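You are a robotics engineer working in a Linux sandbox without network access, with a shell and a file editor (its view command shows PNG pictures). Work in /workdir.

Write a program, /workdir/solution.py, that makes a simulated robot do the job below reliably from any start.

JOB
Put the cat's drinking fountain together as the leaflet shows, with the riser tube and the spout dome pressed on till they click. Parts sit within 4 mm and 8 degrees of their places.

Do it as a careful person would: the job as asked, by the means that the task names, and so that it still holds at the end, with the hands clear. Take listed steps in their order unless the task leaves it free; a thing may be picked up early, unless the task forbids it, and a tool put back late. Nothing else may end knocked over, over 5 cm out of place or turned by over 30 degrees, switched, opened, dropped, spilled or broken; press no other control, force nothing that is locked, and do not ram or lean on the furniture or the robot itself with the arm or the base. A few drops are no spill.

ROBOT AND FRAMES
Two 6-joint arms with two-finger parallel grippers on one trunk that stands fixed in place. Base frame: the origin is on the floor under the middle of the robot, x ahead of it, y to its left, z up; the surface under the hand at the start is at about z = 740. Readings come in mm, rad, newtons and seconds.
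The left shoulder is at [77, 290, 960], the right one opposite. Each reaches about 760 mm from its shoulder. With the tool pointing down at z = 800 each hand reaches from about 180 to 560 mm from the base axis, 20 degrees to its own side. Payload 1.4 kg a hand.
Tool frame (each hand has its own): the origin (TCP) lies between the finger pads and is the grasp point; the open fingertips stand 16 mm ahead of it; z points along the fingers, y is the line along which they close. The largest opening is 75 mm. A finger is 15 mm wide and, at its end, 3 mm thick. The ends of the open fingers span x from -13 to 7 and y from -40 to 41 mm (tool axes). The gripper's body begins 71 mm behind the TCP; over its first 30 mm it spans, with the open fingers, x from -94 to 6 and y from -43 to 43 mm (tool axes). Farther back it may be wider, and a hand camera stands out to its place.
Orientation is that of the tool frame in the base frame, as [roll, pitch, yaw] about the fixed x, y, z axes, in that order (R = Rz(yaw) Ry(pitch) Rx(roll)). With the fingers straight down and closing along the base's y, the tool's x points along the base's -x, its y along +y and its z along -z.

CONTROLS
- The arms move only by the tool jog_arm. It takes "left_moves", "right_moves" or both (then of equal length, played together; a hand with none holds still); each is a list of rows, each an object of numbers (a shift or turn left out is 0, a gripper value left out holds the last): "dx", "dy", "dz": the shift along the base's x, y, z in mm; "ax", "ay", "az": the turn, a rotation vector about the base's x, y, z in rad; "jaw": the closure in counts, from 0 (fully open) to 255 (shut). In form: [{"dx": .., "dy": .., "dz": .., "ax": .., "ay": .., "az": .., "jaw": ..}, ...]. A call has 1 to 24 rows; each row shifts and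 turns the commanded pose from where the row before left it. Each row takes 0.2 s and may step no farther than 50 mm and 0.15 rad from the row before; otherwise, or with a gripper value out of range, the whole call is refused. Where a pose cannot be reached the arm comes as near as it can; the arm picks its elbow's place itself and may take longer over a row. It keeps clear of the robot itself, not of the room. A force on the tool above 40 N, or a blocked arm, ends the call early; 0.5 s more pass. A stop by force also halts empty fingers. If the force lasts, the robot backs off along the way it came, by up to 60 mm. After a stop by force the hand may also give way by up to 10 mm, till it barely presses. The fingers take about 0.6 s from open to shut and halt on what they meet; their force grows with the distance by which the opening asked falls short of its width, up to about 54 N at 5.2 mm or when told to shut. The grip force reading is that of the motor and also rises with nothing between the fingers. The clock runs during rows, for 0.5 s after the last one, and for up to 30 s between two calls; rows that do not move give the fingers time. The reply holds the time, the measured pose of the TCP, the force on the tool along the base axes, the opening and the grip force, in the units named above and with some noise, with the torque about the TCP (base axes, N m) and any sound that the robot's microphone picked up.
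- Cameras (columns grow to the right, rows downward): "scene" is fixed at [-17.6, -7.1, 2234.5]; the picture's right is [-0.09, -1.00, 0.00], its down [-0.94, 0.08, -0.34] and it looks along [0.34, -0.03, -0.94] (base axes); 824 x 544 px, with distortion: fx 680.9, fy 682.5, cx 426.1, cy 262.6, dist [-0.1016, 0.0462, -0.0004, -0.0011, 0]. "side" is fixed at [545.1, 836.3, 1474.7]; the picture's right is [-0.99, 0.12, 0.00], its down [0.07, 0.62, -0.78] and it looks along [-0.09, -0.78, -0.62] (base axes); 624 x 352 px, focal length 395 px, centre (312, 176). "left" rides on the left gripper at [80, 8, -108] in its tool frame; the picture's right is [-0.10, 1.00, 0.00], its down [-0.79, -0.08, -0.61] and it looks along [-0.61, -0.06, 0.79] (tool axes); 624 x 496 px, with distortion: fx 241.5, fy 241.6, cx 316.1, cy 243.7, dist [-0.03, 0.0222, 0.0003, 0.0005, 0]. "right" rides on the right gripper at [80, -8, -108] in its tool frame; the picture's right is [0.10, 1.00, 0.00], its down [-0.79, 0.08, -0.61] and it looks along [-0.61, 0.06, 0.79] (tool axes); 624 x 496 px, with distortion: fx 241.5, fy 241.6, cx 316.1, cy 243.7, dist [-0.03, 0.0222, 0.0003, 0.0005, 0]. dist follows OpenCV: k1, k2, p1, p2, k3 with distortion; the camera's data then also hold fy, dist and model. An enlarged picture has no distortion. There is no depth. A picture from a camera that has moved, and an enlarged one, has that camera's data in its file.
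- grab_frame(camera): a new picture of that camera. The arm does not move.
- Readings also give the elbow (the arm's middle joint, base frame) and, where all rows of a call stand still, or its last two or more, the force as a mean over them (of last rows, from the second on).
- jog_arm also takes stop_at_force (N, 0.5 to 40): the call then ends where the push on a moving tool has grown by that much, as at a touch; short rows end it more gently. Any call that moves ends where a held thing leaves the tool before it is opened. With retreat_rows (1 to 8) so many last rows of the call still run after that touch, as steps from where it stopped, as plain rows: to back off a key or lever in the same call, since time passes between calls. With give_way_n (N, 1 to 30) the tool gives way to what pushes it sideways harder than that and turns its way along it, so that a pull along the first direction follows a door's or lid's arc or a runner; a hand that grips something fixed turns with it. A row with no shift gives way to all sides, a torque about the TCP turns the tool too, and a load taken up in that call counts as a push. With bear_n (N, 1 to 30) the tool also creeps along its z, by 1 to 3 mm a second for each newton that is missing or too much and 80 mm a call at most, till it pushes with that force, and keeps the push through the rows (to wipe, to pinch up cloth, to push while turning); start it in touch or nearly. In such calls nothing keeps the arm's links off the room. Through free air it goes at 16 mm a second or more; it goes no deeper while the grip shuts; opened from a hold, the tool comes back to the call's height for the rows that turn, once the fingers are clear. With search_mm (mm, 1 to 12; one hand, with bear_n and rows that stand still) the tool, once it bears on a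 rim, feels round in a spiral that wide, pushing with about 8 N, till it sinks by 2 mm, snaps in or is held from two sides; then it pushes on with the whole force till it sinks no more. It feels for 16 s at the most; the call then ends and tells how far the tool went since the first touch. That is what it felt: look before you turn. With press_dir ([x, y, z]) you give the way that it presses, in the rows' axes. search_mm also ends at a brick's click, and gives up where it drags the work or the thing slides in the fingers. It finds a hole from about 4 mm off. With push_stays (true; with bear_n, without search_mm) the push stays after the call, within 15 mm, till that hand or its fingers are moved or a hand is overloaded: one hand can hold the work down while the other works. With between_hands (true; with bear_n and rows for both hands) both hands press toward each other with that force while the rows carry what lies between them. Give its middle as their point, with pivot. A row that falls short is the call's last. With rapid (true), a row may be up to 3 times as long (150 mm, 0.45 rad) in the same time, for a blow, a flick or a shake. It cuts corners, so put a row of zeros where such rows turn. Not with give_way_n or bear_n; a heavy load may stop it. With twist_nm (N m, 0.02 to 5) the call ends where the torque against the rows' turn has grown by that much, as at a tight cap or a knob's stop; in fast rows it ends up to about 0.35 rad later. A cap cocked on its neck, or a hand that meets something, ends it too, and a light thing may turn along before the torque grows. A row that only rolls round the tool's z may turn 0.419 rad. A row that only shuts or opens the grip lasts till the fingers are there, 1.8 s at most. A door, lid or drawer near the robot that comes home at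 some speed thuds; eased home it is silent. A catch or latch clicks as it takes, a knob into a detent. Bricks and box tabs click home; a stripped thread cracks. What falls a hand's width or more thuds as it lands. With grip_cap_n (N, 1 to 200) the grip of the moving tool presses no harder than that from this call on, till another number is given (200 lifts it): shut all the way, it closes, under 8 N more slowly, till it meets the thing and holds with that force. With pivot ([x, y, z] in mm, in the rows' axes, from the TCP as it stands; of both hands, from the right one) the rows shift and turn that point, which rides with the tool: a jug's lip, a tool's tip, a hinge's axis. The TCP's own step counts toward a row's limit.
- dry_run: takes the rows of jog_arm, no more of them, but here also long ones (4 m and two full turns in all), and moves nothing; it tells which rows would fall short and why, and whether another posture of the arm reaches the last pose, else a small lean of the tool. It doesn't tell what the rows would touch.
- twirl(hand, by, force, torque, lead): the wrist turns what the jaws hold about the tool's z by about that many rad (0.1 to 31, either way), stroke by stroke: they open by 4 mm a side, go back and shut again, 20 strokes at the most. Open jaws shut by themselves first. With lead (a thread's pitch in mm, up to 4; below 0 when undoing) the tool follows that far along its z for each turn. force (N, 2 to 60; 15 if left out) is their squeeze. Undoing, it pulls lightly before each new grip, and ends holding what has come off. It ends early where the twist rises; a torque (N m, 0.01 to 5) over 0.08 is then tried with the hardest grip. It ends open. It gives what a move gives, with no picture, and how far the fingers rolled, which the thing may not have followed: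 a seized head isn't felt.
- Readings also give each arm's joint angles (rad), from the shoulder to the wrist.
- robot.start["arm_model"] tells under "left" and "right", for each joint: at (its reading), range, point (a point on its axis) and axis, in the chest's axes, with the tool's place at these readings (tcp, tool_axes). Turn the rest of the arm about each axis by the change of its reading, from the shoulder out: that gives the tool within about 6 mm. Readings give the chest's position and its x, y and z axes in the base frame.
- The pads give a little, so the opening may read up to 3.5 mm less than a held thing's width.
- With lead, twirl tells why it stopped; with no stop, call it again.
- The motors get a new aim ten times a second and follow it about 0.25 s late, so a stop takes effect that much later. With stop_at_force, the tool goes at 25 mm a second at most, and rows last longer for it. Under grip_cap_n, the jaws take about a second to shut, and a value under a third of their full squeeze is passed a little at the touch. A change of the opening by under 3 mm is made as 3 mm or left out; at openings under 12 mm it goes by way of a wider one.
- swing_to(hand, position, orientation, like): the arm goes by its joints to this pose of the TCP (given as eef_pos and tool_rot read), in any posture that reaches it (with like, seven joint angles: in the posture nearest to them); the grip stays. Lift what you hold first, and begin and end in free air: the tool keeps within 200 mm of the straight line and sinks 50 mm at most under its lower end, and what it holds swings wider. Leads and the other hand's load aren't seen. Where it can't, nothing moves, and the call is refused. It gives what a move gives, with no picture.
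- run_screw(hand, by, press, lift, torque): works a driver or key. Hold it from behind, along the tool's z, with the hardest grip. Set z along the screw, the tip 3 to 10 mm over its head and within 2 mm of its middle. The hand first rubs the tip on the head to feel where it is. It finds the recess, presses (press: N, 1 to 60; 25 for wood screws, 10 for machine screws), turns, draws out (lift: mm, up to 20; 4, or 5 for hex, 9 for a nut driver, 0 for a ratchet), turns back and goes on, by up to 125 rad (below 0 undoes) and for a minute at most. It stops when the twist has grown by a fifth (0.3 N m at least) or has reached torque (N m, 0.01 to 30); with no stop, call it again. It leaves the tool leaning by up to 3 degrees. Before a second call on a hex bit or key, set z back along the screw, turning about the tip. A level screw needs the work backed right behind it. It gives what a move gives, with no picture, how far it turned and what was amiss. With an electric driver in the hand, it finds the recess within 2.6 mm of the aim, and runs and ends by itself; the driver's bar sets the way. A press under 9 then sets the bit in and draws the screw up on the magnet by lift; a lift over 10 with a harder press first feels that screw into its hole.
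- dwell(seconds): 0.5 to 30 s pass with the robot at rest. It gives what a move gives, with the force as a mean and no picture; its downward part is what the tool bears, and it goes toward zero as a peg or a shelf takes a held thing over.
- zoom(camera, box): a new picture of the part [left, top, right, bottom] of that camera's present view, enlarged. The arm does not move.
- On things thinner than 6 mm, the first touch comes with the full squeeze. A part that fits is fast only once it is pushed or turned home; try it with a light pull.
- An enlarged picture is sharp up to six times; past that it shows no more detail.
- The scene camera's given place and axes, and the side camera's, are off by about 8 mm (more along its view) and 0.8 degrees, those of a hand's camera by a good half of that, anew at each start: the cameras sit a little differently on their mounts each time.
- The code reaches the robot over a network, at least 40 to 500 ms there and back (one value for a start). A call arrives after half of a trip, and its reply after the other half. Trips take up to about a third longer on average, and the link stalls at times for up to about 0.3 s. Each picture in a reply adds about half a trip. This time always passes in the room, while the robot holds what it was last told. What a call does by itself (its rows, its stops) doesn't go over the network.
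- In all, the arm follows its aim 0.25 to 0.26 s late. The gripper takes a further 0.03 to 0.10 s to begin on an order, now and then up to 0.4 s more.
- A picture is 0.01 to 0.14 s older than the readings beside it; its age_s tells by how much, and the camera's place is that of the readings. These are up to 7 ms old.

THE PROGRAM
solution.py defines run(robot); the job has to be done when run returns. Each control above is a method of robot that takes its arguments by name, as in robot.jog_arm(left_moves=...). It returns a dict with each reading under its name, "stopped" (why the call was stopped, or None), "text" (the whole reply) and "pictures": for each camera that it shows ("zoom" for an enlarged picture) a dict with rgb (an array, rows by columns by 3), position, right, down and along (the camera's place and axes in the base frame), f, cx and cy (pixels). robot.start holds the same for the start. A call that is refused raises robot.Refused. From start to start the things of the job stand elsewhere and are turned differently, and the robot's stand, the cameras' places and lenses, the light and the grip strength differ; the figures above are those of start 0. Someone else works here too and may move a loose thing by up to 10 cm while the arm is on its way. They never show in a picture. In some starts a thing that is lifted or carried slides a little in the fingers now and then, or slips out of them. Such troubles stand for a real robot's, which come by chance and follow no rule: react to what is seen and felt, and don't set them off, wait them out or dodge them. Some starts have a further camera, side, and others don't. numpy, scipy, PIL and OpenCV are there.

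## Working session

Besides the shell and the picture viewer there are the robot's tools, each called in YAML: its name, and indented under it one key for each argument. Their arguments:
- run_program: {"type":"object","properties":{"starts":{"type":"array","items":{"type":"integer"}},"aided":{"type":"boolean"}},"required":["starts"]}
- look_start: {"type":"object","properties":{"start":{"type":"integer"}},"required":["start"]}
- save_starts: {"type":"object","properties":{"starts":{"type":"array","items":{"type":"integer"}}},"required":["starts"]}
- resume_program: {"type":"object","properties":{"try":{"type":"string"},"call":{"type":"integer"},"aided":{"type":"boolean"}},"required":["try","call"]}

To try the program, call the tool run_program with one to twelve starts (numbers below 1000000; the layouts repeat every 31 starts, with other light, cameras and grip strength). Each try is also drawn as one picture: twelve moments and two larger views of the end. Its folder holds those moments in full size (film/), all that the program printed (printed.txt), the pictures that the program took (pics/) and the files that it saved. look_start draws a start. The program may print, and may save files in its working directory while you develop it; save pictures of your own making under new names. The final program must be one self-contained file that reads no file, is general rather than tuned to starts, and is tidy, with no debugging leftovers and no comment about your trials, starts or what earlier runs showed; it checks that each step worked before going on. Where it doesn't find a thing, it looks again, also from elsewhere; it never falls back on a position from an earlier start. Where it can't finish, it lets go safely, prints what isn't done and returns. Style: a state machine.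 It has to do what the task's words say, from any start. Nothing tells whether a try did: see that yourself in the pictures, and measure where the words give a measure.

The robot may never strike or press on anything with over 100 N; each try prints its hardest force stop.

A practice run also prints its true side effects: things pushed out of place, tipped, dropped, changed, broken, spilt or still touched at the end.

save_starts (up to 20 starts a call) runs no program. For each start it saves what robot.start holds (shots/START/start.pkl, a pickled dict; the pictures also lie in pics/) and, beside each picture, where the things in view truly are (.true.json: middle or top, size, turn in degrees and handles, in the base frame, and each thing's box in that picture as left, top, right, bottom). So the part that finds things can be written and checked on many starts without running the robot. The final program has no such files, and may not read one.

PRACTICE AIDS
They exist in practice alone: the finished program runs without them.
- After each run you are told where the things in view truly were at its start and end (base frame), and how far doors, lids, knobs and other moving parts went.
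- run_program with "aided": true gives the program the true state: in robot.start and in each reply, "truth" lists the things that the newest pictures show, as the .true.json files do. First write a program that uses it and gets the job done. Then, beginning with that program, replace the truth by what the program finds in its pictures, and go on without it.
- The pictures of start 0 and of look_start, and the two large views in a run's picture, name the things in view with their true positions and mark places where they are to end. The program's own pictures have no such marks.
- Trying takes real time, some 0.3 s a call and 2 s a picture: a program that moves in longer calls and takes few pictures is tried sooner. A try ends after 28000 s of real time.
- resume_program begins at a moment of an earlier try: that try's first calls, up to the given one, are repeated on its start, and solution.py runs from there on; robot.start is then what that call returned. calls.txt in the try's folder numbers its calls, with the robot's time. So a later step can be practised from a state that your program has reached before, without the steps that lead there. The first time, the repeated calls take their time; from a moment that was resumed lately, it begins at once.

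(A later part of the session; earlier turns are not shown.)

View /workdir/runs/033_start50/film.png

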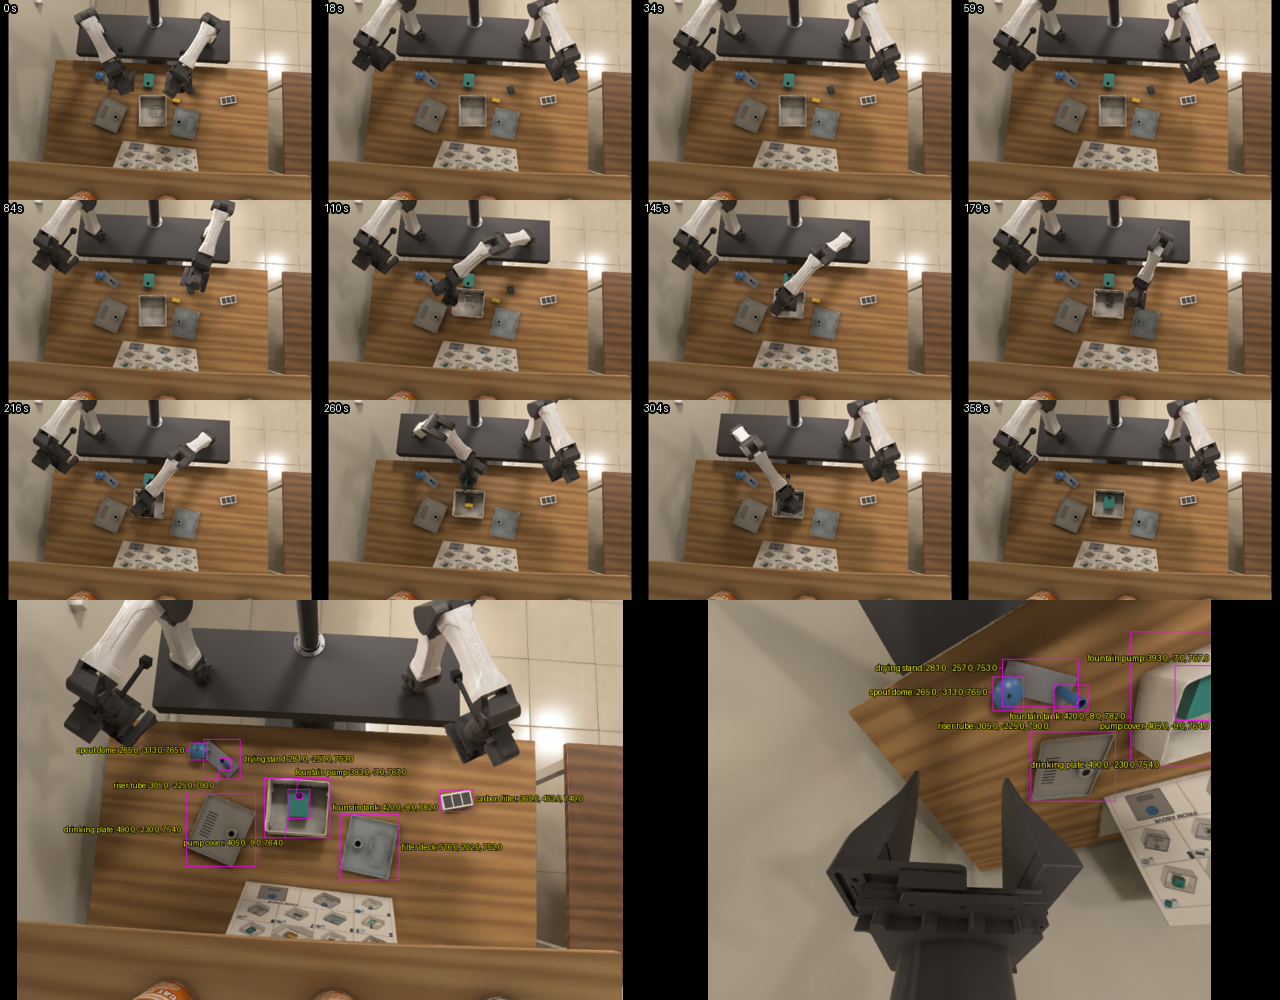

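```bash
cd /workdir; cat dev/p7_plan.py
```

```text
# ---------------------------------------------------------------- room for the hand

MARGINS = np.array([0, 1, 2, 3, 5, 8, 12, 20])


class Relief:
    """A height map of things (shape, pose) that stand on a floor, grown by several margins."""

    def __init__(self, members, floor=TABLE, low=(0, -800), size=(1100, 1600)):
        self.floor, self.low = floor, np.array(low)
        heights = np.zeros(size, np.uint8)
        faces = np.concatenate([np.zeros((0, 3, 3))] + [apply(pose, shape.faces) for shape, pose in members])
        faces = faces[np.cross(faces[:, 1] - faces[:, 0], faces[:, 2] - faces[:, 0])[:, 2] > 0.01]
        tops = np.clip(faces[..., 2].max(1) - floor, 0, 255).round()
        for k in np.argsort(tops):
            corners = ((faces[k, :, 1::-1] - self.low[::-1]) * 16).round().astype(np.int32)
            cv2.fillConvexPoly(heights, corners, tops[k], shift=4)
        layers = [heights]
        for grow in np.diff(MARGINS):
            layers.append(cv2.dilate(layers[-1], cv2.getStructuringElement(cv2.MORPH_ELLIPSE, (2 * grow + 1,) * 2)))
        self.layers = np.stack(layers, -1)

    def cells(self, points):
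        index = np.clip((points[..., :2] - self.low + 0.5).astype(int), 0, np.array(self.layers.shape[:2]) - 1)
        return self.layers[index[..., 0], index[..., 1]]

    def is_bare(self, points):
        """Whether nothing stands within the widest margin of sets of points (..., n, 3)."""
        return (self.cells(points)[..., -1] == 0).all(-1)

    def needed_lift(self, points, margin):
        """How far sets of points (..., n, 3) must rise to be clear by that margin."""
        heights = self.cells(points)[..., np.searchsorted(MARGINS, margin)]
        return (heights + self.floor + margin - points[..., 2]).max(-1)

    def misfit(self, points):
        """By how far a body with these points floats or is sunk in, even if it is a little farther aside."""
        aside = np.array([(x, y, 0) for x in (-10, 0, 10) for y in (-10, 0, 10)])[:, None]
        core = 0.8 * points + 0.2 * points.mean(0)
        return max(self.needed_lift(core + aside, 0).min(), -self.needed_lift(points + aside, 0).max())

    def clearance(self, points):
        """The widest of the margins that sets of points (..., n, 3) keep; -1 if they touch."""
        room = points[..., 2:] - self.floor
        clear = (self.cells(points) + MARGINS * 0.7 <= room).all(-2)
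        return np.r_[-1, MARGINS][clear.sum(-1)]


def hand_points(opening, shut=None):
    """Points on those sides of the hand that may meet something, in the tool's frame, with the
    fingertips' way as they close to shut."""
    gaps = np.linspace(opening if shut is None else shut, opening, 3, endpoint=False)
    points = [(x, side * (gap / 2 + 1.5), TIP) for x in (-5.6, 5) for side in (1, -1) for gap in gaps]
    for z in (16, 12, 8, 3, -2, -8, -14, -20, -27, -34, -41, -48, -55, -62):
        x0, x1, y0, y1 = (np.interp(z, FINGER[:, 0], FINGER[:, k]) for k in range(1, 5))
        for x in np.linspace(min(x0, np.interp(z, (-46, -8, 16), (-96, -28, 0))), x1, 4 if z > -10 else 7):
            points += [(x, side * (opening / 2 + y), z) for side in (1, -1) for y in (y0, y1)]
    points += [(x, y, -60) for x in np.linspace(-98, 8, 12) for y in np.linspace(-46, 46, 9)]
    points += [(x, y, z) for x in (-98, 8) for y in (-46, 0, 46) for z in range(-66, -103, -6)]
    points += [(x, y, -114) for x in range(0, 80, 6) for y in (-12, 12)]
    circle = np.array([(np.cos(a), np.sin(a), 0) for a in rad(range(0, 360, 15))])
    for middle, radius in (((89, 0, -120), 22), ((-44, 0, -166), 50), ((-44, 0, -215), 45)):
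        points += [middle + radius * point for k in range(3) for point in np.roll(circle, k, 1)]
    return np.array(points, float)


def carried(poses, points):
    """Sets of points (..., n, 3) put into the room by poses (..., 4, 4)."""
    return points @ np.swapaxes(poses[..., :3, :3], -1, -2) + poses[..., None, :3, 3]


def underside(corners, step=9.0):
    """Points that cover the footprint of a body with these corners, at height 0."""
    low, high = corners.min(0), corners.max(0)
    x, y = (np.linspace(low[k], high[k], int((high[k] - low[k]) / step) + 2) for k in range(2))
    return np.array([(a, b, 0.0) for a in x for b in y])


def bulk(shape):
    """Points that cover a shape, whichever way up it is."""
    return np.concatenate([underside(shape.corners), shape.points[::len(shape.points) // 120 + 1]])


# ---------------------------------------------------------------- grips

TILTS = (-15, 0, 12, 24, 36, 48)


def grip_pose(middle, yaw, offset, tilt):
    """The tool's pose with its pads at middle; a tilted finger reaches no deeper than an upright one."""
    deeper = 8 * np.cos(tilt) + max(7 * np.sin(tilt), -3.6 * np.sin(tilt)) - 8
    return flat(*middle, yaw) @ shift(offset, 0, deeper) @ pointing(0, tilt) @ shift(2, 0, -8)


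def grips(*holds):
    """Ways to hold a part: the tool's pose in the part's frame, the width held, and a cost."""
    return [(grip_pose(middle, rad(yaw), offset, rad(tilt)), width, abs(offset) / 25 + ((tilt - 8) / 30) ** 2)
            for middle, yaws, width, offsets in holds for yaw in yaws for offset in offsets for tilt in TILTS]


def all_round(middle, yaws, width, depth=5.0, tilts=range(-180, 180, 5)):
    """Grips from all sides of one closing line, with the fingertips depth past it."""
    return [(flat(*middle, rad(yaw)) @ pointing(0, rad(tilt)) @ shift(0.5, 0, depth - TIP), width, 1.0)
            for yaw in yaws for tilt in tilts]


def by_rim(half_x, half_y, z):
    """Grips on a tray's thin wall."""
    return grips(*[((0, y, z), (0, 180), 3, (-55, 0)) for y in (-half_y, half_y)],
                 *[((x, 0, z), (90, 270), 3, (-45, 0)) for x in (-half_x, half_x)])


ROUND = range(0, 360, 15)
GRIPS = {
    'tank': grips(*[((0, y, 72), (0, 180), 3, (0,)) for y in (-73.5, 73.5)],
                  *[((x, 0, 72), (90, 270), 3, (0,)) for x in (-83.5, 83.5)]),
    'pump': grips(((0, 0, 22), (90, 270), 44, (0, -6)), ((0, 0, 22), (0, 180), 36, (0, -10))),
    'foam': grips(((0, 0, 23), (90,), 44, (0,)), ((0, 0, 20), (0,), 22, (0,))),
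    'cover': grips(((0, 0, 27), (90, 270), 58, (0, -12, -24))),
    'riser': grips(((0, 0, 68), (0,), 16, (0,))),
    'deck': grips(((0, AXIS_Y, 14.5), ROUND, 28, (0,))),
    'filter': grips(((0, 0, 16), (0,), 46, (0, -12, -28))),
    'plate': grips(((0, AXIS_Y, 20), ROUND, 32, (0,))),
    'dome': grips(((0, 0, 20.5), (0,), 50, (0,))),
}
# Grips that serve only to bring a part nearer, or to set it upright after a fall.
SPARE_GRIPS = {
    'deck': by_rim(79, 69, 12), 'plate': by_rim(83.5, 73.5, 18),
    'pump': all_round((0, 0, 19), (90, 270), 44) + all_round((0, 0, 19), (0, 180), 36),
    'foam': all_round((0, 5, 21), (90, 270), 44) + all_round((0, 0, 21), (0,), 22),
    'cover': all_round((0, 0, 22), (90, 270), 58),
    'riser': all_round((0, 0, 55), (0,), 16, 4.0, range(-125, 130, 5)),
    'dome': all_round((0, 0, 20.5), (0,), 50, 7.0),
}
# The share of its width that a soft part keeps in the grip.
SQUASH = {'foam': 0.55}
# A block may be taken askew by these angles: the closing fingers square it.
TWISTS = dict.fromkeys(('pump', 'foam', 'filter'), rad([0, -9, 9, -18, 18])) | {'cover': rad([0, -7, 7])}

# ---------------------------------------------------------------- entries

# A part enters its opening on a slant: one corner dips in first, set aside to where it is free, and
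# is then drawn against the opening's side while the part is levelled. An entry gives the opening's
# height over the part's place and its half size, the mm aside, the slant's degrees and the corners.
Entry = collections.namedtuple('Entry', 'height half aside slant corners')
BOX = np.array([(1, -1), (-1, -1), (1, 1), (-1, 1)])
RING = np.array([(np.cos(a), np.sin(a)) for a in rad([270, 90, 0, 180, 45, 225, 135, 315])])
ENTRIES = {'pump': Entry(8.2, (22, 18), -4, 8, BOX), 'foam': Entry(8.2, (11, 11), -3.3, 14, RING[:1]),
           'cover': Entry(8.2, (26.5, 35.5), 3.3, 5, BOX[:2]), 'riser': Entry(12, (5, 5), 2.5, 12, RING),
           'deck': Entry(69, (8.5, 8.5), 3.5, 12, RING), 'filter': Entry(5.3, (45, 23), -4, 5, BOX),
           'plate': Entry(38, (8.5, 8.5), 3.5, 12, RING), 'dome': Entry(15, (8.5, 8.5), 3.5, 12, RING)}
# Before their entries foam and cover pass the pump's top, level and shifted along y by so many mm.
PUMP_TOP, PAST_PUMP = 34, {'foam': -3, 'cover': 0}
# A tray that is threaded on the riser meets the tank's rim at this height over its place.
RIMS = {'deck': 31, 'plate': 6}


def enclosed(name):
    """A part and what it shields from the hand as it goes in."""
    return [name, 'pump', 'foam'] if name == 'cover' else [name]


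def hover(name):
    """How high over its place a part is brought before it is lowered."""
    return max(ENTRIES[name].height + 25, 100 - PLACES[name][2, 3])


def guide(name):
    """The point of a part that has to be right at its opening."""
    return {'deck': (0, AXIS_Y, 0), 'plate': (0, AXIS_Y, 6)}.get(name, (0, 0, 0))


def slanted(name, corner, share, aside, above):
    """A part's pose, seen from its place, on a share of its slant: that corner is lowest, so far
    above the opening, and set aside by so many times the entry's measure."""
    entry = ENTRIES[name]
    down = corner / entry.half / norm(corner / entry.half)
    pivot = shift(*corner * entry.half) @ shift(*guide(name))
    step = np.r_[corner * entry.aside * aside, entry.height + above,
                 np.cross((0, 0, 1), (*down, 0)) * rad(entry.slant) * share]
    return nudge(pivot, step) @ inv(pivot)


# ---------------------------------------------------------------- planning

LEG_COST = 4.0
OPEN_TO_TAKE, OPEN_TO_LEAVE = 20.0, 9.0


def reach_cost(arm, tools, lift=60):
    """What it costs an arm to work at tool poses and up to lift above them; infinite where it can't."""
    room = np.min([joint_room(arm.joints(shift(0, 0, up) @ tools)) for up in {0, lift}], 0)
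    return np.where(room > 0.07, 2.5 * np.maximum(1 - room / 0.3, 0) ** 2, np.inf)


def crowding(clearance):
    return np.where(clearance >= 2, np.maximum(3 / np.maximum(clearance, 1) - 0.3, 0), np.inf)


def tank_relief(names):
    """The tank with these parts in their places, in its own frame."""
    members = [(SHAPES['tank'], np.eye(4))] + [(SHAPES[name], PLACES[name]) for name in names]
    return Relief(members, 0, (-250, -250), (500, 500))


class Room:
    """The free space as it is known, without some things and what is in them."""

    def __init__(self, world, without=()):
        self.world = world
        names = [name for name in world.things() if name not in without and world.parent[name] not in without]
        self.relief = Relief([(SHAPES[name], world.pose(name)) for name in names])
        self.left, self.right = max(world.table[:, 1].max(), 420) + 30, min(world.table[:, 1].min(), -420) - 30

    def clearance(self, points):
        x, y, z = np.moveaxis(points, -1, 0)
        trunk = ((x < 178) & (z < 880)) | ((x < 140) & (z < 960))
        shoulders = (np.hypot(x - 77, np.abs(y) - 290) < 85) & (z < 1015)
        return np.where((trunk | shoulders).any(-1), -1, self.relief.clearance(points))

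    def astray(self, points):
        """A cost for going sideways past all known things, where a wall may stand."""
        beyond = np.maximum(points[..., 1].max(-1) - self.left, self.right - points[..., 1].min(-1))
        return (np.maximum(beyond, 0) / 25) ** 2

    def cost(self, points):
        return crowding(self.clearance(points)) + self.astray(points)

    def spots(self, name, rest=np.eye(4)):
        """Poses at which a part would rest free on the table."""
        yaws = np.arange(0, 2 * np.pi / symmetry(name, rest) - 0.01, rad(15))
        poses = np.array([flat(x, y, TABLE, yaw) for x in range(250, 640, 25) for y in range(-400, 401, 25)
                          for yaw in yaws])
        planes, corners = ConvexHull(self.world.table).equations, apply(rest, SHAPES[name].corners)
        outline = carried(poses, underside(corners, 999))
        poses = poses[(outline[..., :2] @ planes[:, :2].T + planes[:, 2] < 0).all((1, 2))]
        return poses[self.relief.is_bare(carried(poses, underside(corners, 15)))] @ rest

    def way(self, arm, target, points):
        """Joint readings, a row each, of a clear way to a pose; None if there is none."""
        best, goal = (np.inf, None), arm.joints(target)
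        if joint_room(goal) < -0.02:
            return None
        low = min(arm.pose[2, 3], target[2, 3])
        for pull, rise in itertools.product((0, 60, 140), (0, 40, 80, 120, 170, 230)):
            stops = [arm.q, raised(arm, arm.pose, low + rise, pull), raised(arm, target, low + rise, pull), goal]
            if any(q is None for q in stops):
                continue
            path = np.concatenate([a + np.outer(eased(int(np.abs((b - a) / JOINT_PACE).max()) + 2), b - a)
                                   for a, b in zip(stops, stops[1:]) if np.abs(b - a).max() > 1e-3] or [[goal]])
            swept = carried(np.array([arm.true_pose(q) for q in path]), points)
            clear = self.clearance(swept)
            ends = np.minimum(norm(swept - swept[0]).max(-1), norm(swept - swept[-1]).max(-1))
            wanted = np.minimum(20, min(clear[0], clear[-1]) + ends / 4)
            cost = 0.02 * len(path) + np.maximum(wanted - clear, 0).max() + self.astray(swept).max()
            if cost < best[0] and not ((clear < 0) & (ends > 30)).any():
                best = cost, path
        return best[1]


def raised(arm, pose, level, pull):
    """The joints for a pose lifted to a level and drawn toward the shoulder by pull, or as needed."""
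    inward = arm.root[:2] - pose[:2, 3]
    poses = [shift(*inward / norm(inward) * way, max(level - pose[2, 3], 0)) @ pose
             for way in range(pull, pull + 150, 10) if way == 0 or norm(inward) - way > 220]
    return next((q for q in map(arm.joints, poses) if joint_room(q) > 0.0), None)


Leg = collections.namedtuple('Leg', 'side take grip width target final')


class Planner:
    """Finds how to bring a part to a goal: at once, or with stops on the table to change the grip
    or the hand. Costs are kept by pose, arm, turn of the part's symmetry and grip. A thorough
    planner also uses the spare grips, and lays the part down in any way."""

    def __init__(self, world, name, without=(), thorough=False):
        self.world, self.name, self.room = world, name, Room(world, (name, *without))
        self.holder = world.parent[name] if world.parent[name] in SIDES else None
        spare = SPARE_GRIPS.get(name, []) * thorough
        own = [(inv(world.local[name]), world.arms[self.holder].width, 0)] if self.holder else []
        self.grips, self.widths, self.costs = (np.array(column) for column in zip(*spare, *GRIPS[name], *own))
        self.is_spare = np.arange(len(self.grips)) < len(spare)
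        count = SYMMETRY[name]
        self.turns = np.array([turn('z', 2 * np.pi * k / count) for k in range(count)])
        self.tools = self.turns[:, None] @ self.grips
        self.rests = [np.eye(4)] + (RESTS[name][1:] + FALLS[name]) * thorough
        if lean_of(world.pose(name)) < rad(20):
            self.guises = [(turn('z', twist), 15 * twist ** 2) for twist in TWISTS.get(name, [0])]
        else:
            self.guises = [(np.eye(4), 0)] + ([(FLIPS[name], 0)] if name in FLIPS else [])

    def hands(self, spare):
        """The hand's points for each grip: open by spare, or with none shut on the part."""
        squash = SQUASH.get(self.name, 1)
        points = {width: hand_points(min(width + spare, WIDEST) if spare else width * squash, width * squash)
                  for width in set(self.widths)}
        return np.array([points[width] for width in self.widths])

    def rough(self, poses, wanted=True, lift=60):
        """Costs of reach alone."""
        wanted = np.broadcast_to(wanted, self.tools.shape[:2])
        costs = np.full((len(poses), 2, *wanted.shape), np.inf)
        for k, arm in enumerate(self.world.arms.values()):
            costs[:, k, wanted] = reach_cost(arm, poses[:, None] @ self.tools[wanted], lift)
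        return costs

    def exact(self, pose, spare=OPEN_TO_TAKE, room=None):
        """Costs of the grip, of reach, of crowding and of what has gone wrong there before."""
        tools = pose @ self.tools
        costs = self.costs / 2 + self.rough(pose[None])[0] + (room or self.room).cost(carried(tools, self.hands(spare)))
        for side, failed in self.world.failures:
            off = inv(failed) @ tools
            alike = (norm(off[..., :3, 3]) < 30) & (np.trace(off[..., :3, :3], 0, -2, -1) > 1 + 2 * np.cos(rad(22)))
            costs[SIDES.index(side)] += 3 * alike
        return costs

    def taking(self):
        """The poses as which the part may be taken, askew or turned over, and their costs."""
        poses = np.array([self.world.pose(self.name) @ guise for guise, _ in self.guises])
        return poses, np.array([self.exact(pose) + cost for pose, (_, cost) in zip(poses, self.guises)])

    def stops(self, most, wanted=True):
        """Some free poses on the table, and their costs as far as the reach and the table tell."""
        poses, costs, bare = [], [], Relief([], 0, size=(1, 1))
        for rest in self.rests:
            lying = self.costs / 2 + crowding(bare.clearance(carried(rest @ self.tools, self.hands(OPEN_TO_TAKE))))
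            poses.append(thinned(self.room.spots(self.name, rest), most))
            costs.append(self.rough(poses[-1], wanted & np.isfinite(lying)) + lying)
        return np.concatenate(poses), np.concatenate(costs)

    def view_cost(self):
        """A cost for a poor view of the part as it goes in. The tank's wall may hide the part, and a
        tray hides the tank unless the camera is on the collar's side."""
        if self.name in ('deck', 'plate'):
            aside = np.abs(np.arctan2(self.tools[..., 1, 1], self.tools[..., 0, 1]))
            return np.where(aside < rad(62), 2.0 * aside ** 2, np.inf)
        points, shares = apply(PLACES[self.name], SHAPES[self.name].points[::5]), np.ones(self.tools.shape[:2])
        for spin, grip in itertools.product(range(len(self.turns)), np.flatnonzero(~self.is_spare)):
            eye = (PLACES[self.name] @ self.tools[spin, grip] @ self.world.local['left camera'])[:3, 3]
            shares[spin, grip] = hidden(SHAPES['tank'].faces, eye, points, 8).mean()
        return 5.0 * shares ** 2

    def fitting(self, tanks):
        """Costs of putting the part into tanks at these poses: in its place, where it may sit a little
        tipped in the fingers, and on its best slant."""
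        name, order = self.name, list(PLACES)
        relief = tank_relief([other for other in order[:order.index(name)] if other not in enclosed(name)])
        seated = crowding(np.min([relief.clearance(carried(PLACES[name] @ self.tools @ turn('y', tip), hands))
                                  for hands in map(self.hands, (0, OPEN_TO_LEAVE)) for tip in rad([-3, 3])], 0))
        seated += self.view_cost() + np.where(self.is_spare, np.inf, 0)
        wanted, entering = np.isfinite(seated), []
        for corner in ENTRIES[name].corners[:4]:
            slant = PLACES[name] @ slanted(name, corner, 1, 1, -4)
            entering.append(crowding(relief.clearance(carried(slant @ self.tools, self.hands(0))))
                            + self.rough(tanks @ slant, wanted, 0))
        return seated + self.rough(tanks @ PLACES[name], wanted, hover(name)) + np.min(entering, 0)

    def goal_costs(self, goal):
        if self.name == 'tank':
            return self.exact(goal, OPEN_TO_LEAVE)
        outside = self.exact(goal, OPEN_TO_LEAVE, Room(self.world, (self.name, 'tank')))
        return outside + self.fitting(self.world.pose('tank')[None])[0]

    def nearest_spot(self):
        """The free pose on the table at which the held part can be set down soonest; None if none."""
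        spots, costs = self.stops(1500, np.arange(len(self.grips)) == len(self.grips) - 1)
        costs = costs[:, SIDES.index(self.holder), :, -1] + 3 * (1 - spots[:, 2, 2:3])
        costs += norm(spots[:, :2, 3] - self.world.pose(self.name)[:2, 3])[:, None] / 100
        for k, spin in zip(*np.unravel_index(np.argsort(costs, None)[:200], costs.shape)):
            if np.isfinite(costs[k, spin] + self.exact(spots[k])[SIDES.index(self.holder), spin, -1]):
                return spots[k] @ self.turns[spin]
        return None

    def route(self, goal):
        """The first leg of the best route; None if there is no route."""
        takes = self.taking()[1]
        if self.holder:
            takes[:] = np.inf
            takes[0, SIDES.index(self.holder), 0, -1] = 0
        poses = np.array([self.world.pose(self.name), goal])
        costs = np.array([takes.min(0), self.goal_costs(goal)])
        if costs.min(2).sum(0).min() > LEG_COST + 1:
            poses, costs = (np.concatenate(pair) for pair in zip((poses, costs), self.stops(700)))
        checked, least = {0, 1}, costs.min(2)
        while True:
            legs = cheapest(least)
            unchecked = {node for node, _, _ in legs} - checked
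            if not unchecked:
                break
            for node in unchecked:
                costs[node] = self.exact(poses[node])
                least[node] = costs[node].min(1)
            checked |= unchecked
        if not legs:
            return None
        node, arm, grip = legs[0]
        first, last = (costs[k, arm, :, grip].argmin() for k in (0, node))
        (guise, _), held = self.guises[takes[:, arm, first, grip].argmin()], self.tools[first, grip]
        target = poses[node] @ self.turns[last] @ inv(self.turns[first])
        return Leg(SIDES[arm], guise @ held, held, self.widths[grip], target, node == 1)


def lookout(world, point, distance):
    """An arm and a pose, above all parts, from which its camera sees a point past the fingers and
    the tank's wall; rather one from which it has not looked before."""
    best, room, hand = (np.inf, None, None), Room(world), hand_points(WIDEST)
    wall = apply(world.pose('tank'), SHAPES['tank'].faces) if 'tank' in world.local else np.zeros((0, 3, 3))
    for arm in world.arms.values():
        sight = arm.mount[:3, 3] + distance * np.array([-np.sin(rad(16)), 0, np.cos(rad(16))])
        toward = np.arctan2(point[1] - arm.root[1], point[0] - arm.root[0])
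        for swing, tilt in itertools.product(rad(range(-60, 61, 20)), rad(range(-12, 61, 12))):
            pose = shift(*point) @ pointing(toward + swing, tilt) @ shift(*-sight)
            pose[2, 3] = max(pose[2, 3], TABLE + 165)
            cost = reach_cost(arm, pose) + room.cost(apply(pose, hand)) + swing ** 2 + 3 * tilt ** 2
            eye = apply(pose, arm.mount[:3, 3])
            cost += norm(pose[:3, 3] - arm.pose[:3, 3]) / 400 + sum(norm(eye - used) < 70 for used in world.lookouts)
            cost += 2 * hidden(wall, eye, point + 15 * np.c_[RING, np.zeros(8)], 5).mean()
            if cost < best[0] and (pose[0, 3] < 500 or 'leaflet' in world.local):
                best = cost, arm, pose
    return best[1:]


def thinned(poses, most):
    return poses[np.random.default_rng(0).permutation(len(poses))[:most]]


def cheapest(costs):
    """Legs (pose, arm, grip) from pose 0 to pose 1, given each pose's cost with each arm and grip."""
    to_go = np.full(len(costs), np.inf)
    to_go[1] = 0
    stages = [to_go]
    for _ in range(2):
        held = (costs + to_go[:, None, None]).min(0)
        to_go = np.minimum(to_go, (costs + held).min((1, 2)) + LEG_COST)
        to_go[0] = np.inf
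        stages.append(to_go)
    legs, node = [], 0
    for to_go in stages[::-1]:
        total = costs[node] + costs + to_go[:, None, None]
        if node != 1 and np.isfinite(total.min()):
            legs.append(np.unravel_index(total.argmin(), total.shape))
            node = legs[-1][0]
    return legs


def trip_cost(take, fit):
    """The likely cost of bringing a part in, from the costs (..., arm, grip) at its two ends."""
    same_hand = (take.min(-1) + fit.min(-1)).min(-1) + LEG_COST + 1
    other_hand = np.minimum(take.min((-2, -1)), 40) + np.minimum(fit.min((-2, -1)), 40) + 2.5 * LEG_COST
    return np.minimum(np.minimum((take + fit).min((-2, -1)), same_hand), other_hand)


def best_tank_pose(world, names):
    """Where the tank should stand so that these parts go in most easily; None if it does already."""
    mover, tank = Planner(world, 'tank'), tank_relief(['riser'])
    poses = np.concatenate([[world.pose('tank')], thinned(mover.room.spots('tank'), 1200)])
    take = mover.exact(poses[0])
    moving = np.minimum((take + mover.rough(poses)).min((1, 2, 3)), take.min() + LEG_COST + 2) + LEG_COST
    moving[0] = 0
    parts, bound = [], moving.copy()
    for k, name in enumerate(names):
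        planner = Planner(world, name, ('tank', *names[:k]))
        (starts, take), fit = planner.taking(), planner.fitting(poses).min(2) + planner.costs / 2
        usable = np.isfinite(take).any(1)
        hands = carried(starts[:, None, None] @ planner.tools, planner.hands(OPEN_TO_TAKE))[usable]
        parts.append((take, usable, hands, fit))
        bound += trip_cost(take.min((0, 2)), fit)
    best = (np.inf, 0)
    for k in [0, *np.argsort(bound)[:150]]:
        if bound[k] < best[0]:
            total = moving[k]
            for take, usable, hands, fit in parts:
                hindrance = np.zeros(usable.shape)
                hindrance[usable] = crowding(tank.clearance(apply(inv(poses[k]), hands)))
                total += trip_cost((take + hindrance[:, None]).min((0, 2)), fit[k])
            best = min(best, (total, k))
    return poses[best[1]] if best[1] else None
```

```bash
cd /workdir; head -c 7000 runs/033_start50/log.txt; ls runs/033_start50/ runs/033_start50/ov | head -60; cat dev/dbg3.py
```

```text
== #0 t=0 real=0 prepare tank 
== #8 t=8 real=19 survey tank 
  #12 IDENT scene cover spot [264. -28. 760.] worth 0.83 [281. -24. 740.] yaw -94 lean 0 0.8s
  VOTE cover [0.73 0.34 0.63 0.34] sh 1.00
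  #12 see scene cover m=0.73 sh=1.00 d=[-1.3 -0.7 -5.5 -0.7  0.3  0.1] sd=[37.6 37.8 11.1  0.9  0.9 10.0] 0.6s
  #13 IDENT scene foam spot [392. 148. 755.] worth 0.81 [394. 153. 740.] yaw 81 lean 0 0.5s
  VOTE foam [0.8  0.31] sh 1.00
  #13 see scene foam m=0.80 sh=1.00 d=[-0.0  0.0 -0.3  0.1 -0.2  0.0] sd=[32.7 32.6  2.9  0.5  0.5 10.0] 0.2s
  #14 IDENT scene dome spot [ 260. -308.  757.] worth 0.78 [ 263. -308.  742.] yaw 0 lean 0 1.2s
  #14 see scene dome m=0.77 sh=1.00 d=[ 0.9  1.1  4.1 -0.2  0.2 -0.0] sd=[32.4 32.2  5.1  0.6  0.6  0.8] 0.0s
  #15 IDENT scene riser spot [672. -60. 782.] worth 0.46 [676. -60. 746.] yaw 9 lean 0 0.5s
  #16 IDENT scene riser spot [ 308. -216.  782.] worth 0.50 [ 307. -217.  746.] yaw -0 lean 0 0.4s
  #17 IDENT scene riser spot [692.  84. 782.] worth 0.53 [693.  85. 746.] yaw -0 lean 0 0.6s
  #18 IDENT scene riser spot [704. 180. 782.] worth 0.18 [699. 178. 746.] yaw 9 lean 0 0.3s
  #18 see scene riser m=0.25 sh=1.00 d=[-3.5  0.8  0.3  0.3 -0.1 -0.0] sd=[31.7 31.8  5.0  0.6  0.6  0.8] 0.2s
  #19 IDENT scene tank spot [ 328. -640.  782.] worth 0.04 [ 307. -664.  740.] yaw -1 lean 0 1.2s
  #20 IDENT scene tank spot [ 488. -216.  782.] worth 0.22 [ 492. -226.  740.] yaw 160 lean 0 4.1s
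  #21 IDENT scene tank spot [488.  12. 782.] worth 0.85 [463.  23. 740.] yaw 3 lean 0 5.3s
  VOTE tank [0.86 0.29 0.66 0.27] sh 1.00
  #21 see scene tank m=0.86 sh=1.00 d=[ 0.2  0.2  1.5  0.1 -0.1 -0.1] sd=[31.7 31.7  2.5  0.4  0.4 10.0] 2.3s
  #22 IDENT scene deck spot [516. 204. 752.] worth 0.88 [521. 208. 740.] yaw 170 lean 0 2.2s
  VOTE deck [0.88 0.36 0.64 0.35] sh 1.00
  #22 see scene deck m=0.88 sh=1.00 d=[-0.0  0.0 -0.4 -0.0  0.0  0.0] sd=[31.5 31.4  1.5  0.4  0.4 10.0] 1.2s
  #23 IDENT scene plate spot [ 500. -228.  750.] worth 0.88 [ 491. -223.  740.] yaw -20 lean 0 1.1s
  VOTE plate [0.88 0.23 0.58 0.23] sh 1.00
  #23 see scene plate m=0.88 sh=1.00 d=[-0.0  0.0  0.0  0.0  0.0  0.0] sd=[31.4 31.2  1.5  0.4  0.4 10.0] 2.5s
  #24 IDENT scene filter spot [160. 112. 749.] worth 0.20 [179. 139. 740.] yaw 90 lean 0 2.6s
  #25 IDENT scene filter spot [160. 160. 749.] worth 0.20 [179. 139. 740.] yaw 90 lean 0 2.3s
  #26 IDENT scene filter spot [368. 484. 749.] worth 0.92 [376. 460. 740.] yaw 102 lean 0 4.6s
  VOTE filter [0.92 0.26] sh 1.00
  #26 see scene filter m=0.92 sh=1.00 d=[-0.1  0.1 -0.8  0.0 -0.1  0.1] sd=[31.6 31.1  1.5  0.3  0.4 10.0] 1.5s
  #27 IDENT scene stand spot [ 272. -256.  749.] worth 0.74 [ 281. -248.  740.] yaw -128 lean 0 0.7s
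  #27 see scene stand m=0.73 sh=0.81 d=[-0.1  0.0  0.0  0.1 -0.0  0.0] sd=[31.3 31.1  1.2  0.3  0.4 10.0] 0.1s
  #28 IDENT scene pump spot [332. 240. 763.] worth 0.54 [325. 237. 740.] yaw -159 lean 0 2.9s
  #29 IDENT scene pump spot [164.  80. 763.] worth 0.11 [156.  71. 740.] yaw -90 lean 0 2.0s
  #30 IDENT scene pump spot [160. -32. 763.] worth 0.11 [160. -52. 740.] yaw -166 lean 0 3.2s
  #31 IDENT scene pump spot [244. 604. 763.] worth 0.31 [248. 591. 740.] yaw 116 lean 0 1.7s
  VOTE pump [0.53 0.28 0.29 0.2 ] sh 1.00
  #31 see scene pump m=0.53 sh=1.00 d=[ 0.1 -0.0 -0.1 -0.0  0.0  0.0] sd=[31.1 31.0  1.0  0.3  0.3 10.0] 2.7s
  #31 see scene leaflet m=0.60 sh=1.00 d=[ 9.6 -5.7 -0.5 -0.0  0.3 -4.1] sd=[21.3 21.5  1.2  0.3  0.3  6.0] 0.5s
== #31 t=16 real=142 inspect tank 
  #33 see left tank m=0.81 sh=1.00 d=[ -2.9 -13.6   0.5  -1.5   0.8   0.5] sd=[13.6 13.9  8.6  1.8  1.8  2.4] 0.9s
  #34 see left deck m=0.77 sh=0.76 d=[-0.2  0.3  0.3  0.2  0.0 -0.1] sd=[0.7 0.4 1.1 0.4 0.4 0.3] 0.1s
  VOTE cover [0.9  0.03 0.77 0.03] sh 0.68
  #35 see left cover m=0.90 sh=0.68 d=[-0.3  0.2 -0.6  0.1 -0.1 -0.3] sd=[0.4 0.5 1.0 0.3 0.3 0.2] 0.8s
  #36 see left foam m=0.74 sh=0.33 d=[ 0.1  0.1  0.2 -0.0  0.0  0.0] sd=[0.3 0.3 0.6 0.3 0.3 0.5] 0.2s
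== #36 t=52 real=160 inspect tank 
  #39 see right plate m=0.85 sh=0.98 d=[-5.9 -9.7 -2.4 -1.6  2.0  1.8] sd=[12.3 12.0  7.0  1.8  1.7  2.5] 0.7s
== #39 t=62 real=171 inspect tank 
  #41 see right stand m=0.61 sh=0.80 d=[-3.4 -1.3 -2.5 -0.3  0.4  0.2] sd=[2.1 3.1 1.6 0.5 0.5 0.3] 0.5s
  #42 see right dome m=0.81 sh=1.00 d=[ 0.8  1.1  5.1 -0.1  0.0  0.0] sd=[0.9 0.9 3.3 0.5 0.6 0.4] 0.7s
== #42 t=66 real=180 inspect tank 
  #45 see left filter m=0.67 sh=1.00 d=[-4.7  4.7 -0.4  0.6  0.5  0.1] sd=[3.3 2.2 2.1 0.3 0.4 0.3] 0.9s
== #45 t=75 real=192 inspect tank 
  #47 see left riser m=0.44 sh=0.12 d=[ 9.7  4.0  0.8 -0.0  0.0  0.0] sd=[30.1 30.2  4.7  0.5  0.6  0.4] 0.6s
== #47 t=79 real=200 inspect tank 
  #49 see left pump m=0.74 sh=1.00 d=[-1.2 -0.9 -0.6 -0.0  0.1 -0.3] sd=[1.7 1.4 1.2 0.3 0.4 0.5] 0.3s
  #50 see left foam m=0.61 sh=1.00 d=[ 0.0 -0.0 -1.1 -0.0 -0.1 -0.0] sd=[0.5 0.4 0.8 0.3 0.3 0.3] 0.0s
== #50 t=84 real=208 inspect tank 
  #52 see left cover m=0.79 sh=1.00 d=[-0.4 -2.2  1.1 -0.3 -0.0  0.0] sd=[1.5 1.7 1.2 0.3 0.3 0.3] 0.4s
== #52 t=88 real=214 inspect tank 
== #52 t=88 real=214 choose tank true c=[459.0, 16.0, 782.0] yaw=4.0 tilt=0 z=[740.0, 825.0] | est [462.2  22.1 740.2] yaw 4.3 lean 0.1
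  KNOW tank true c=[459.0, 16.0, 782.0] yaw=4.0 tilt=0 z=[740.0, 825.0] | est [462.2  22.1 740.2] yaw 4.3 lean 0.1 
  KNOW pump true c=[321.0, 228.0, 763.0] yaw=-158.0 tilt=0 z=[740.0, 786.0] | est [321.2 233.1 740.3] yaw -158.1 lean 0.0 
  KNOW foam true c=[388.0, 145.0, 755.0] yaw=-98.0 tilt=0 z=[740.0, 770.0] | est [389.6 151.  740. ] yaw 82.7 lean 0.1 
  KNOW cover true c=[279.0, -20.0, 760.0] yaw=-93.0 tilt=0 z=[740.0, 780.0] | est [282.8 -16.  740. ] yaw -92.8 lean 0.2 
  KNOW riser true c=[305.0, -225.0, 790.0] yaw=-127.0 tilt=0 z=[748.0, 833.0] | est [700.7  89.6 746.5] yaw -0.0 lean 0.0 
  KNOW deck true c=[516.0, 202.0, 752.0] yaw=171.0 tilt=0 z=[740.0, 764.0] | est [517.4 209.6 739.8] yaw 171.2 lean 0.2 
  KNOW filter true c=[369.0, 453.0, 749.0] yaw=-77.0 tilt=0 z=[740.0, 758.0] | est [367.  458.7 739.6] yaw 103.4 lean 0.3 
  KNOW plate true c=[490.0, -230.0, 754.0] yaw=-19.0 tilt=0 z=[740.0, 767.0] | est [ 496.  -223.4  740.2] yaw -18.7 lean 0.3 
  KNOW dome true c=[265.0, -313.0, 765.0] yaw=-107.0 tilt=0 z=[748.0, 782.0] | est [ 272.1 -309.   748.8] yaw 0.0 lean 0.2 
  KNOW stand true c=[281.0, -257.0, 753.0] yaw=-127.0 tilt=0 z=[740.0, 766.0] | est [ 287.  -253.   739.8] yaw -126.4 lean 0.1 
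  KNOW leaflet true c=[743.0, 57.0, 873.0] yaw=-94.0 tilt=0 z=[740.0, 1005.0] | est [745.5  66.4 740. ] yaw -93.0 lean 0.2 
== #52 t=88 real=224 plan tank 
== #52 t=88 real=225 approach tank 
  #54 see left cover m=0.87 sh=1.00 d=[-1.3 -3.3  2.7 -0.5  0.2 -0.1] sd=[1.7 1.2 1.1 0.3 0.3 0.2] 0.5s
  #54 see left plate m=0.60 sh=0.64 d=[ 0.6  0.6 -0.4  0.0 -0.0  0.1] sd=[0.7 0.8 1.2 0.3 0.3 0.2] 0.2s
  #54 see left dome m=0.54 sh=0.95 d=[0.2 0.0 0.5 0.0 0.1 0.0] sd=[0.6 0.5 1.0 0.4 0.4 0.3] 0.6s
  #54 see left stand m=0.50 sh=0.96 d=[ 0.0 -0.0  0.4 -0.0  0.1 -0.0] sd=[0.4 0.5 0.6 0.3 0runs/033_start50/:
calls.txt
ck
film
film.png
joints.txt
log.txt
ov
pics
printed.txt
solution.py
start.pkl

runs/033_start50/ov:
012.jpg
012_cover.pkl
013.jpg
013_foam.pkl
014.jpg
014_dome.pkl
018.jpg
018_riser.pkl
021.jpg
021_tank.pkl
022.jpg
022_deck.pkl
023.jpg
023_plate.pkl
026.jpg
026_filter.pkl
027.jpg
027_stand.pkl
031.jpg
031_leaflet.pkl
031_pump.pkl
033.jpg
033_tank.pkl
034.jpg
034_deck.pkl
035.jpg
035_cover.pkl
036.jpg
036_foam.pkl
039.jpg
039_plate.pkl
041.jpg
041_stand.pkl
042.jpg
042_dome.pkl
045.jpg
045_filter.pkl
047.jpg
047_riser.pkl
049.jpg
049_pump.pkl
050.jpg
050_foam.pkl
052.jpg
052_cover.pkl
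054.jpg
"""Dev harness: state log, checkpoints, truth-based survey."""
def cmp_truth(w,name):
    t=TRUTH.get(name)
    if t is None or name not in w.local: return ''
    T=w.pose(name);return 'true c=%s yaw=%s tilt=%s z=%s | est %s yaw %.1f lean %.1f'%(t['centre'],t['yaw'],t.get('tilt'),t['foot_top_z'],T[:3,3].round(1),deg(yaw_of(T)),deg(lean_of(T)))
def truth_survey(self):
    w=self.world
    if self.missing() and w.last_seen:
        self.park(self.arms.values());w.robot.grab_frame(camera='scene')
    for k in self.missing():
        t=TRUTH.get(k)
        if t is None: continue
        if t.get('tilt',0)>8 and k!='leaflet': return 'finish'
        w.put(k,None,tpose(t),spread((3,3,.3),(.2,.2,.01 if k in('riser','dome') else 2)))
    return 'inspect'
def wrap_state(name):
    f=getattr(Job,name)
    def g(self):
        r=self.world.robot;self.world.robot=None
        for a in self.arms.values(): a.robot=None
        keep={s:a.reply for s,a in self.arms.items()}
        for a in self.arms.values(): a.reply={k:v for k,v in a.reply.items() if k!='pictures'}
        os.makedirs('ck',exist_ok=True)
        def plain(o): return {k:(tuple(v) if k=='leg' and v is not None else v) for k,v in o.__dict__.items() if k not in('world','arms','arm','robot','shapes')}
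        pickle.dump((name,r.n,plain(self),plain(self.world),{s:plain(a) for s,a in self.arms.items()},self.arm and self.arm.side,dict(TRUTH)),open('ck/%04d_%s.pkl'%(r.n,name),'wb'))
        self.world.robot=r
        for a in self.arms.values(): a.robot=r
        log('== #%d t=%.0f real=%.0f %s %s'%(r.n,r.t,time.time()-T0,name,self.name), cmp_truth(self.world,self.name) if name in('carry','choose','press','release','take','recover','accept') else '')
        if name=='choose' and getattr(self,'_was','')=='inspect':
            for k in self.world.things(): log('  KNOW',k,cmp_truth(self.world,k) or self.world.pose(k)[:3,3],self.world.votes.get(k,''))
        self._was=name
        if STOP and STOP(self,name): return None
        try: return f(self)
        except (Setback,r.Refused) as e: log('!! setback',e);raise
    setattr(Job,name,g)
def wrap_arm(name):
    f=getattr(Arm,name)
    def g(self,target,*a,**k):
        pt=(0,0,0)
        b=self.miss(target,pt) if name in('lower','move') else None
        n0=self.robot.n;r=f(self,target,*a,**k)
        log('  #%d %s %s'%(self.robot.n,name,self.side[0]),'' if b is None else '%s -> %s'%(fmt(b),fmt(self.miss(target,pt))),'F',self.force,'calls',self.robot.n-n0,r or '')
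        return r
    setattr(Arm,name,g)
for _n in('move','trace','press','wriggle'): wrap_arm(_n)
_hp=Job.has_passed
def has_passed(self,seat,h,wr=0):
    h0=self.height();r=_hp(self,seat,h,wr);t=TRUTH.get(self.name)
    log('  PASS',self.name,h,'w%s'%wr,r,'height %.1f -> %.1f'%(h0,self.height()),fmt(between(self.seat(),self.world.pose(self.name))),t and (t['foot_top_z'],t['tilt']));return r
Job.has_passed=has_passed
_sl=Job.slants
def slants(self):
    r=_sl(self);log('  slants',[(c.round(1).tolist(),k) for c,k in r]);return r
Job.slants=slants
T0=time.time();STOP=None
STATES=[n for n in ('prepare','survey','approach','choose','plan','take','carry','set_down','fit','press','release','check','recover','find','finish','inspect','thread','settle','line_up','accept','put_away')]
def start_job(robot,ck=None,aided=False,stop=None,drops=None):
    if drops: plan_drops(robot,*drops)
    global STOP;STOP=stop
    if aided: Job.survey=truth_survey
    for n in STATES:
        if hasattr(Job,n): wrap_state(n)
    spy=Spy(robot)
    if ck is None:
        pickle.dump(robot.start,open('start.pkl','wb'))
        job=Job(spy);state='prepare'
    else:
        spy.start=pickle.load(open(os.path.dirname(ck)+'/../start.pkl','rb'));pickle.dump(spy.start,open('start.pkl','wb'))
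        job=Job(spy);state,spy.n,j,w,arms,side,tr=pickle.load(open(ck,'rb'));TRUTH.update(tr)
        job.__dict__.update(j);job.world.__dict__.update(w)
        job.fitted=job.world.fitted
        if job.leg: job.leg=Leg(*job.leg)
        for s in arms: job.arms[s].__dict__.update(arms[s])
        job.arm=job.arms.get(side)
    try: job.run(state)
    except Exception:
        import traceback;log(traceback.format_exc());print(traceback.format_exc()[-600:])
    log('== end #%d t=%.0f real=%.0f'%(spy.n,spy.t,time.time()-T0),job.fitted)
    print('end',spy.n,'calls',job.fitted)

_command=Arm.command
JL=open('joints.txt','w') if os.path.exists('../../dev') else sys.stdout
def command(self,path,**k):
    q0=self.q.copy();r=_command(self,path,**k);f=lambda v:np.array2string(v*1000,precision=0,floatmode='fixed',separator=' ').replace('.','')
    print('#%d'%self.robot.n,self.side[0],sys._getframe(1).f_code.co_name,len(path),'lead',f(path[-1]-q0),'moved',f(self.q-q0),'lag',f(path[-1]-self.q),'sag',f(self.sag),'F',self.force,'op',self.opening,file=JL);JL.flush()
    return r
Arm.command=command

_identify=Search.identify
def identify(self,name,view,spot,rests):
    t0=time.time();R=list(_identify(self,name,view,spot,rests));n=getattr(self.world.robot,'n',0)
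    r=max(R,key=lambda f:f.worth*f.length**.3) if R else Finding(0,0,None,None,view)
    log('  #%d IDENT %s %s spot %s worth %.2f'%(n,self.source,name,spot.round(0),r.worth),'' if r.pose is None else '%s yaw %.0f lean %.0f'%(r.pose[:3,3].round(0),deg(yaw_of(r.pose)),deg(lean_of(r.pose))),'%.1fs'%(time.time()-t0))
    os.makedirs('ov',exist_ok=True)
    Image.fromarray(view.rgb if r.pose is None else overlay(view,[(self.world.whole(name),r.pose)])).save('ov/id%03d_%s.jpeg'%(n,name),quality=85)
    return R
Search.identify=identify
_vote=World.vote
def vote(self,name,fits):
    log('  VOTE',name,np.array([f.match for f in fits]),'sh %.2f'%fits[0].share);return _vote(self,name,fits)
World.vote=vote

# ---- practice: let parts go on purpose, to try the recovery
DROPS={};ARMED=[]
def plan_drops(robot,names,count,seed):
    rng=np.random.default_rng(int(abs(sum(robot.start['left_eef_pos'])+sum(robot.start['right_eef_pos']))*10)+seed)
    for k in rng.permutation(names)[:count]: DROPS[str(k)]=('carry' if rng.random()<.85 or k=='tank' else 'fit',rng.uniform(.25,1))
    log('DROPS',DROPS)
_follow=Arm.follow
def follow(self,path,**k):
    if not ARMED: return _follow(self,path,**k)
    name,f=ARMED.pop();n=max(1,int(len(path)*f));r=_follow(self,path[:n],**k)
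    self.send([],jaw=max(self.width,self.opening)+6,rest=3);self.send([],jaw=0,rest=1)
    log('!! DROPPED',name,'%.2f'%f,'tool',self.pose[:3,3].round(0));print('(practice drop of %s)'%name)
    return r or 'the held thing left the tool'
Arm.follow=follow
def armed(state):
    f=getattr(Job,state)
    def g(self):
        if DROPS.get(self.name,('',))[0]==state: ARMED.append((self.name,DROPS.pop(self.name)[1]))
        return f(self)
    setattr(Job,state,g)
armed('carry');armed('fit')
```

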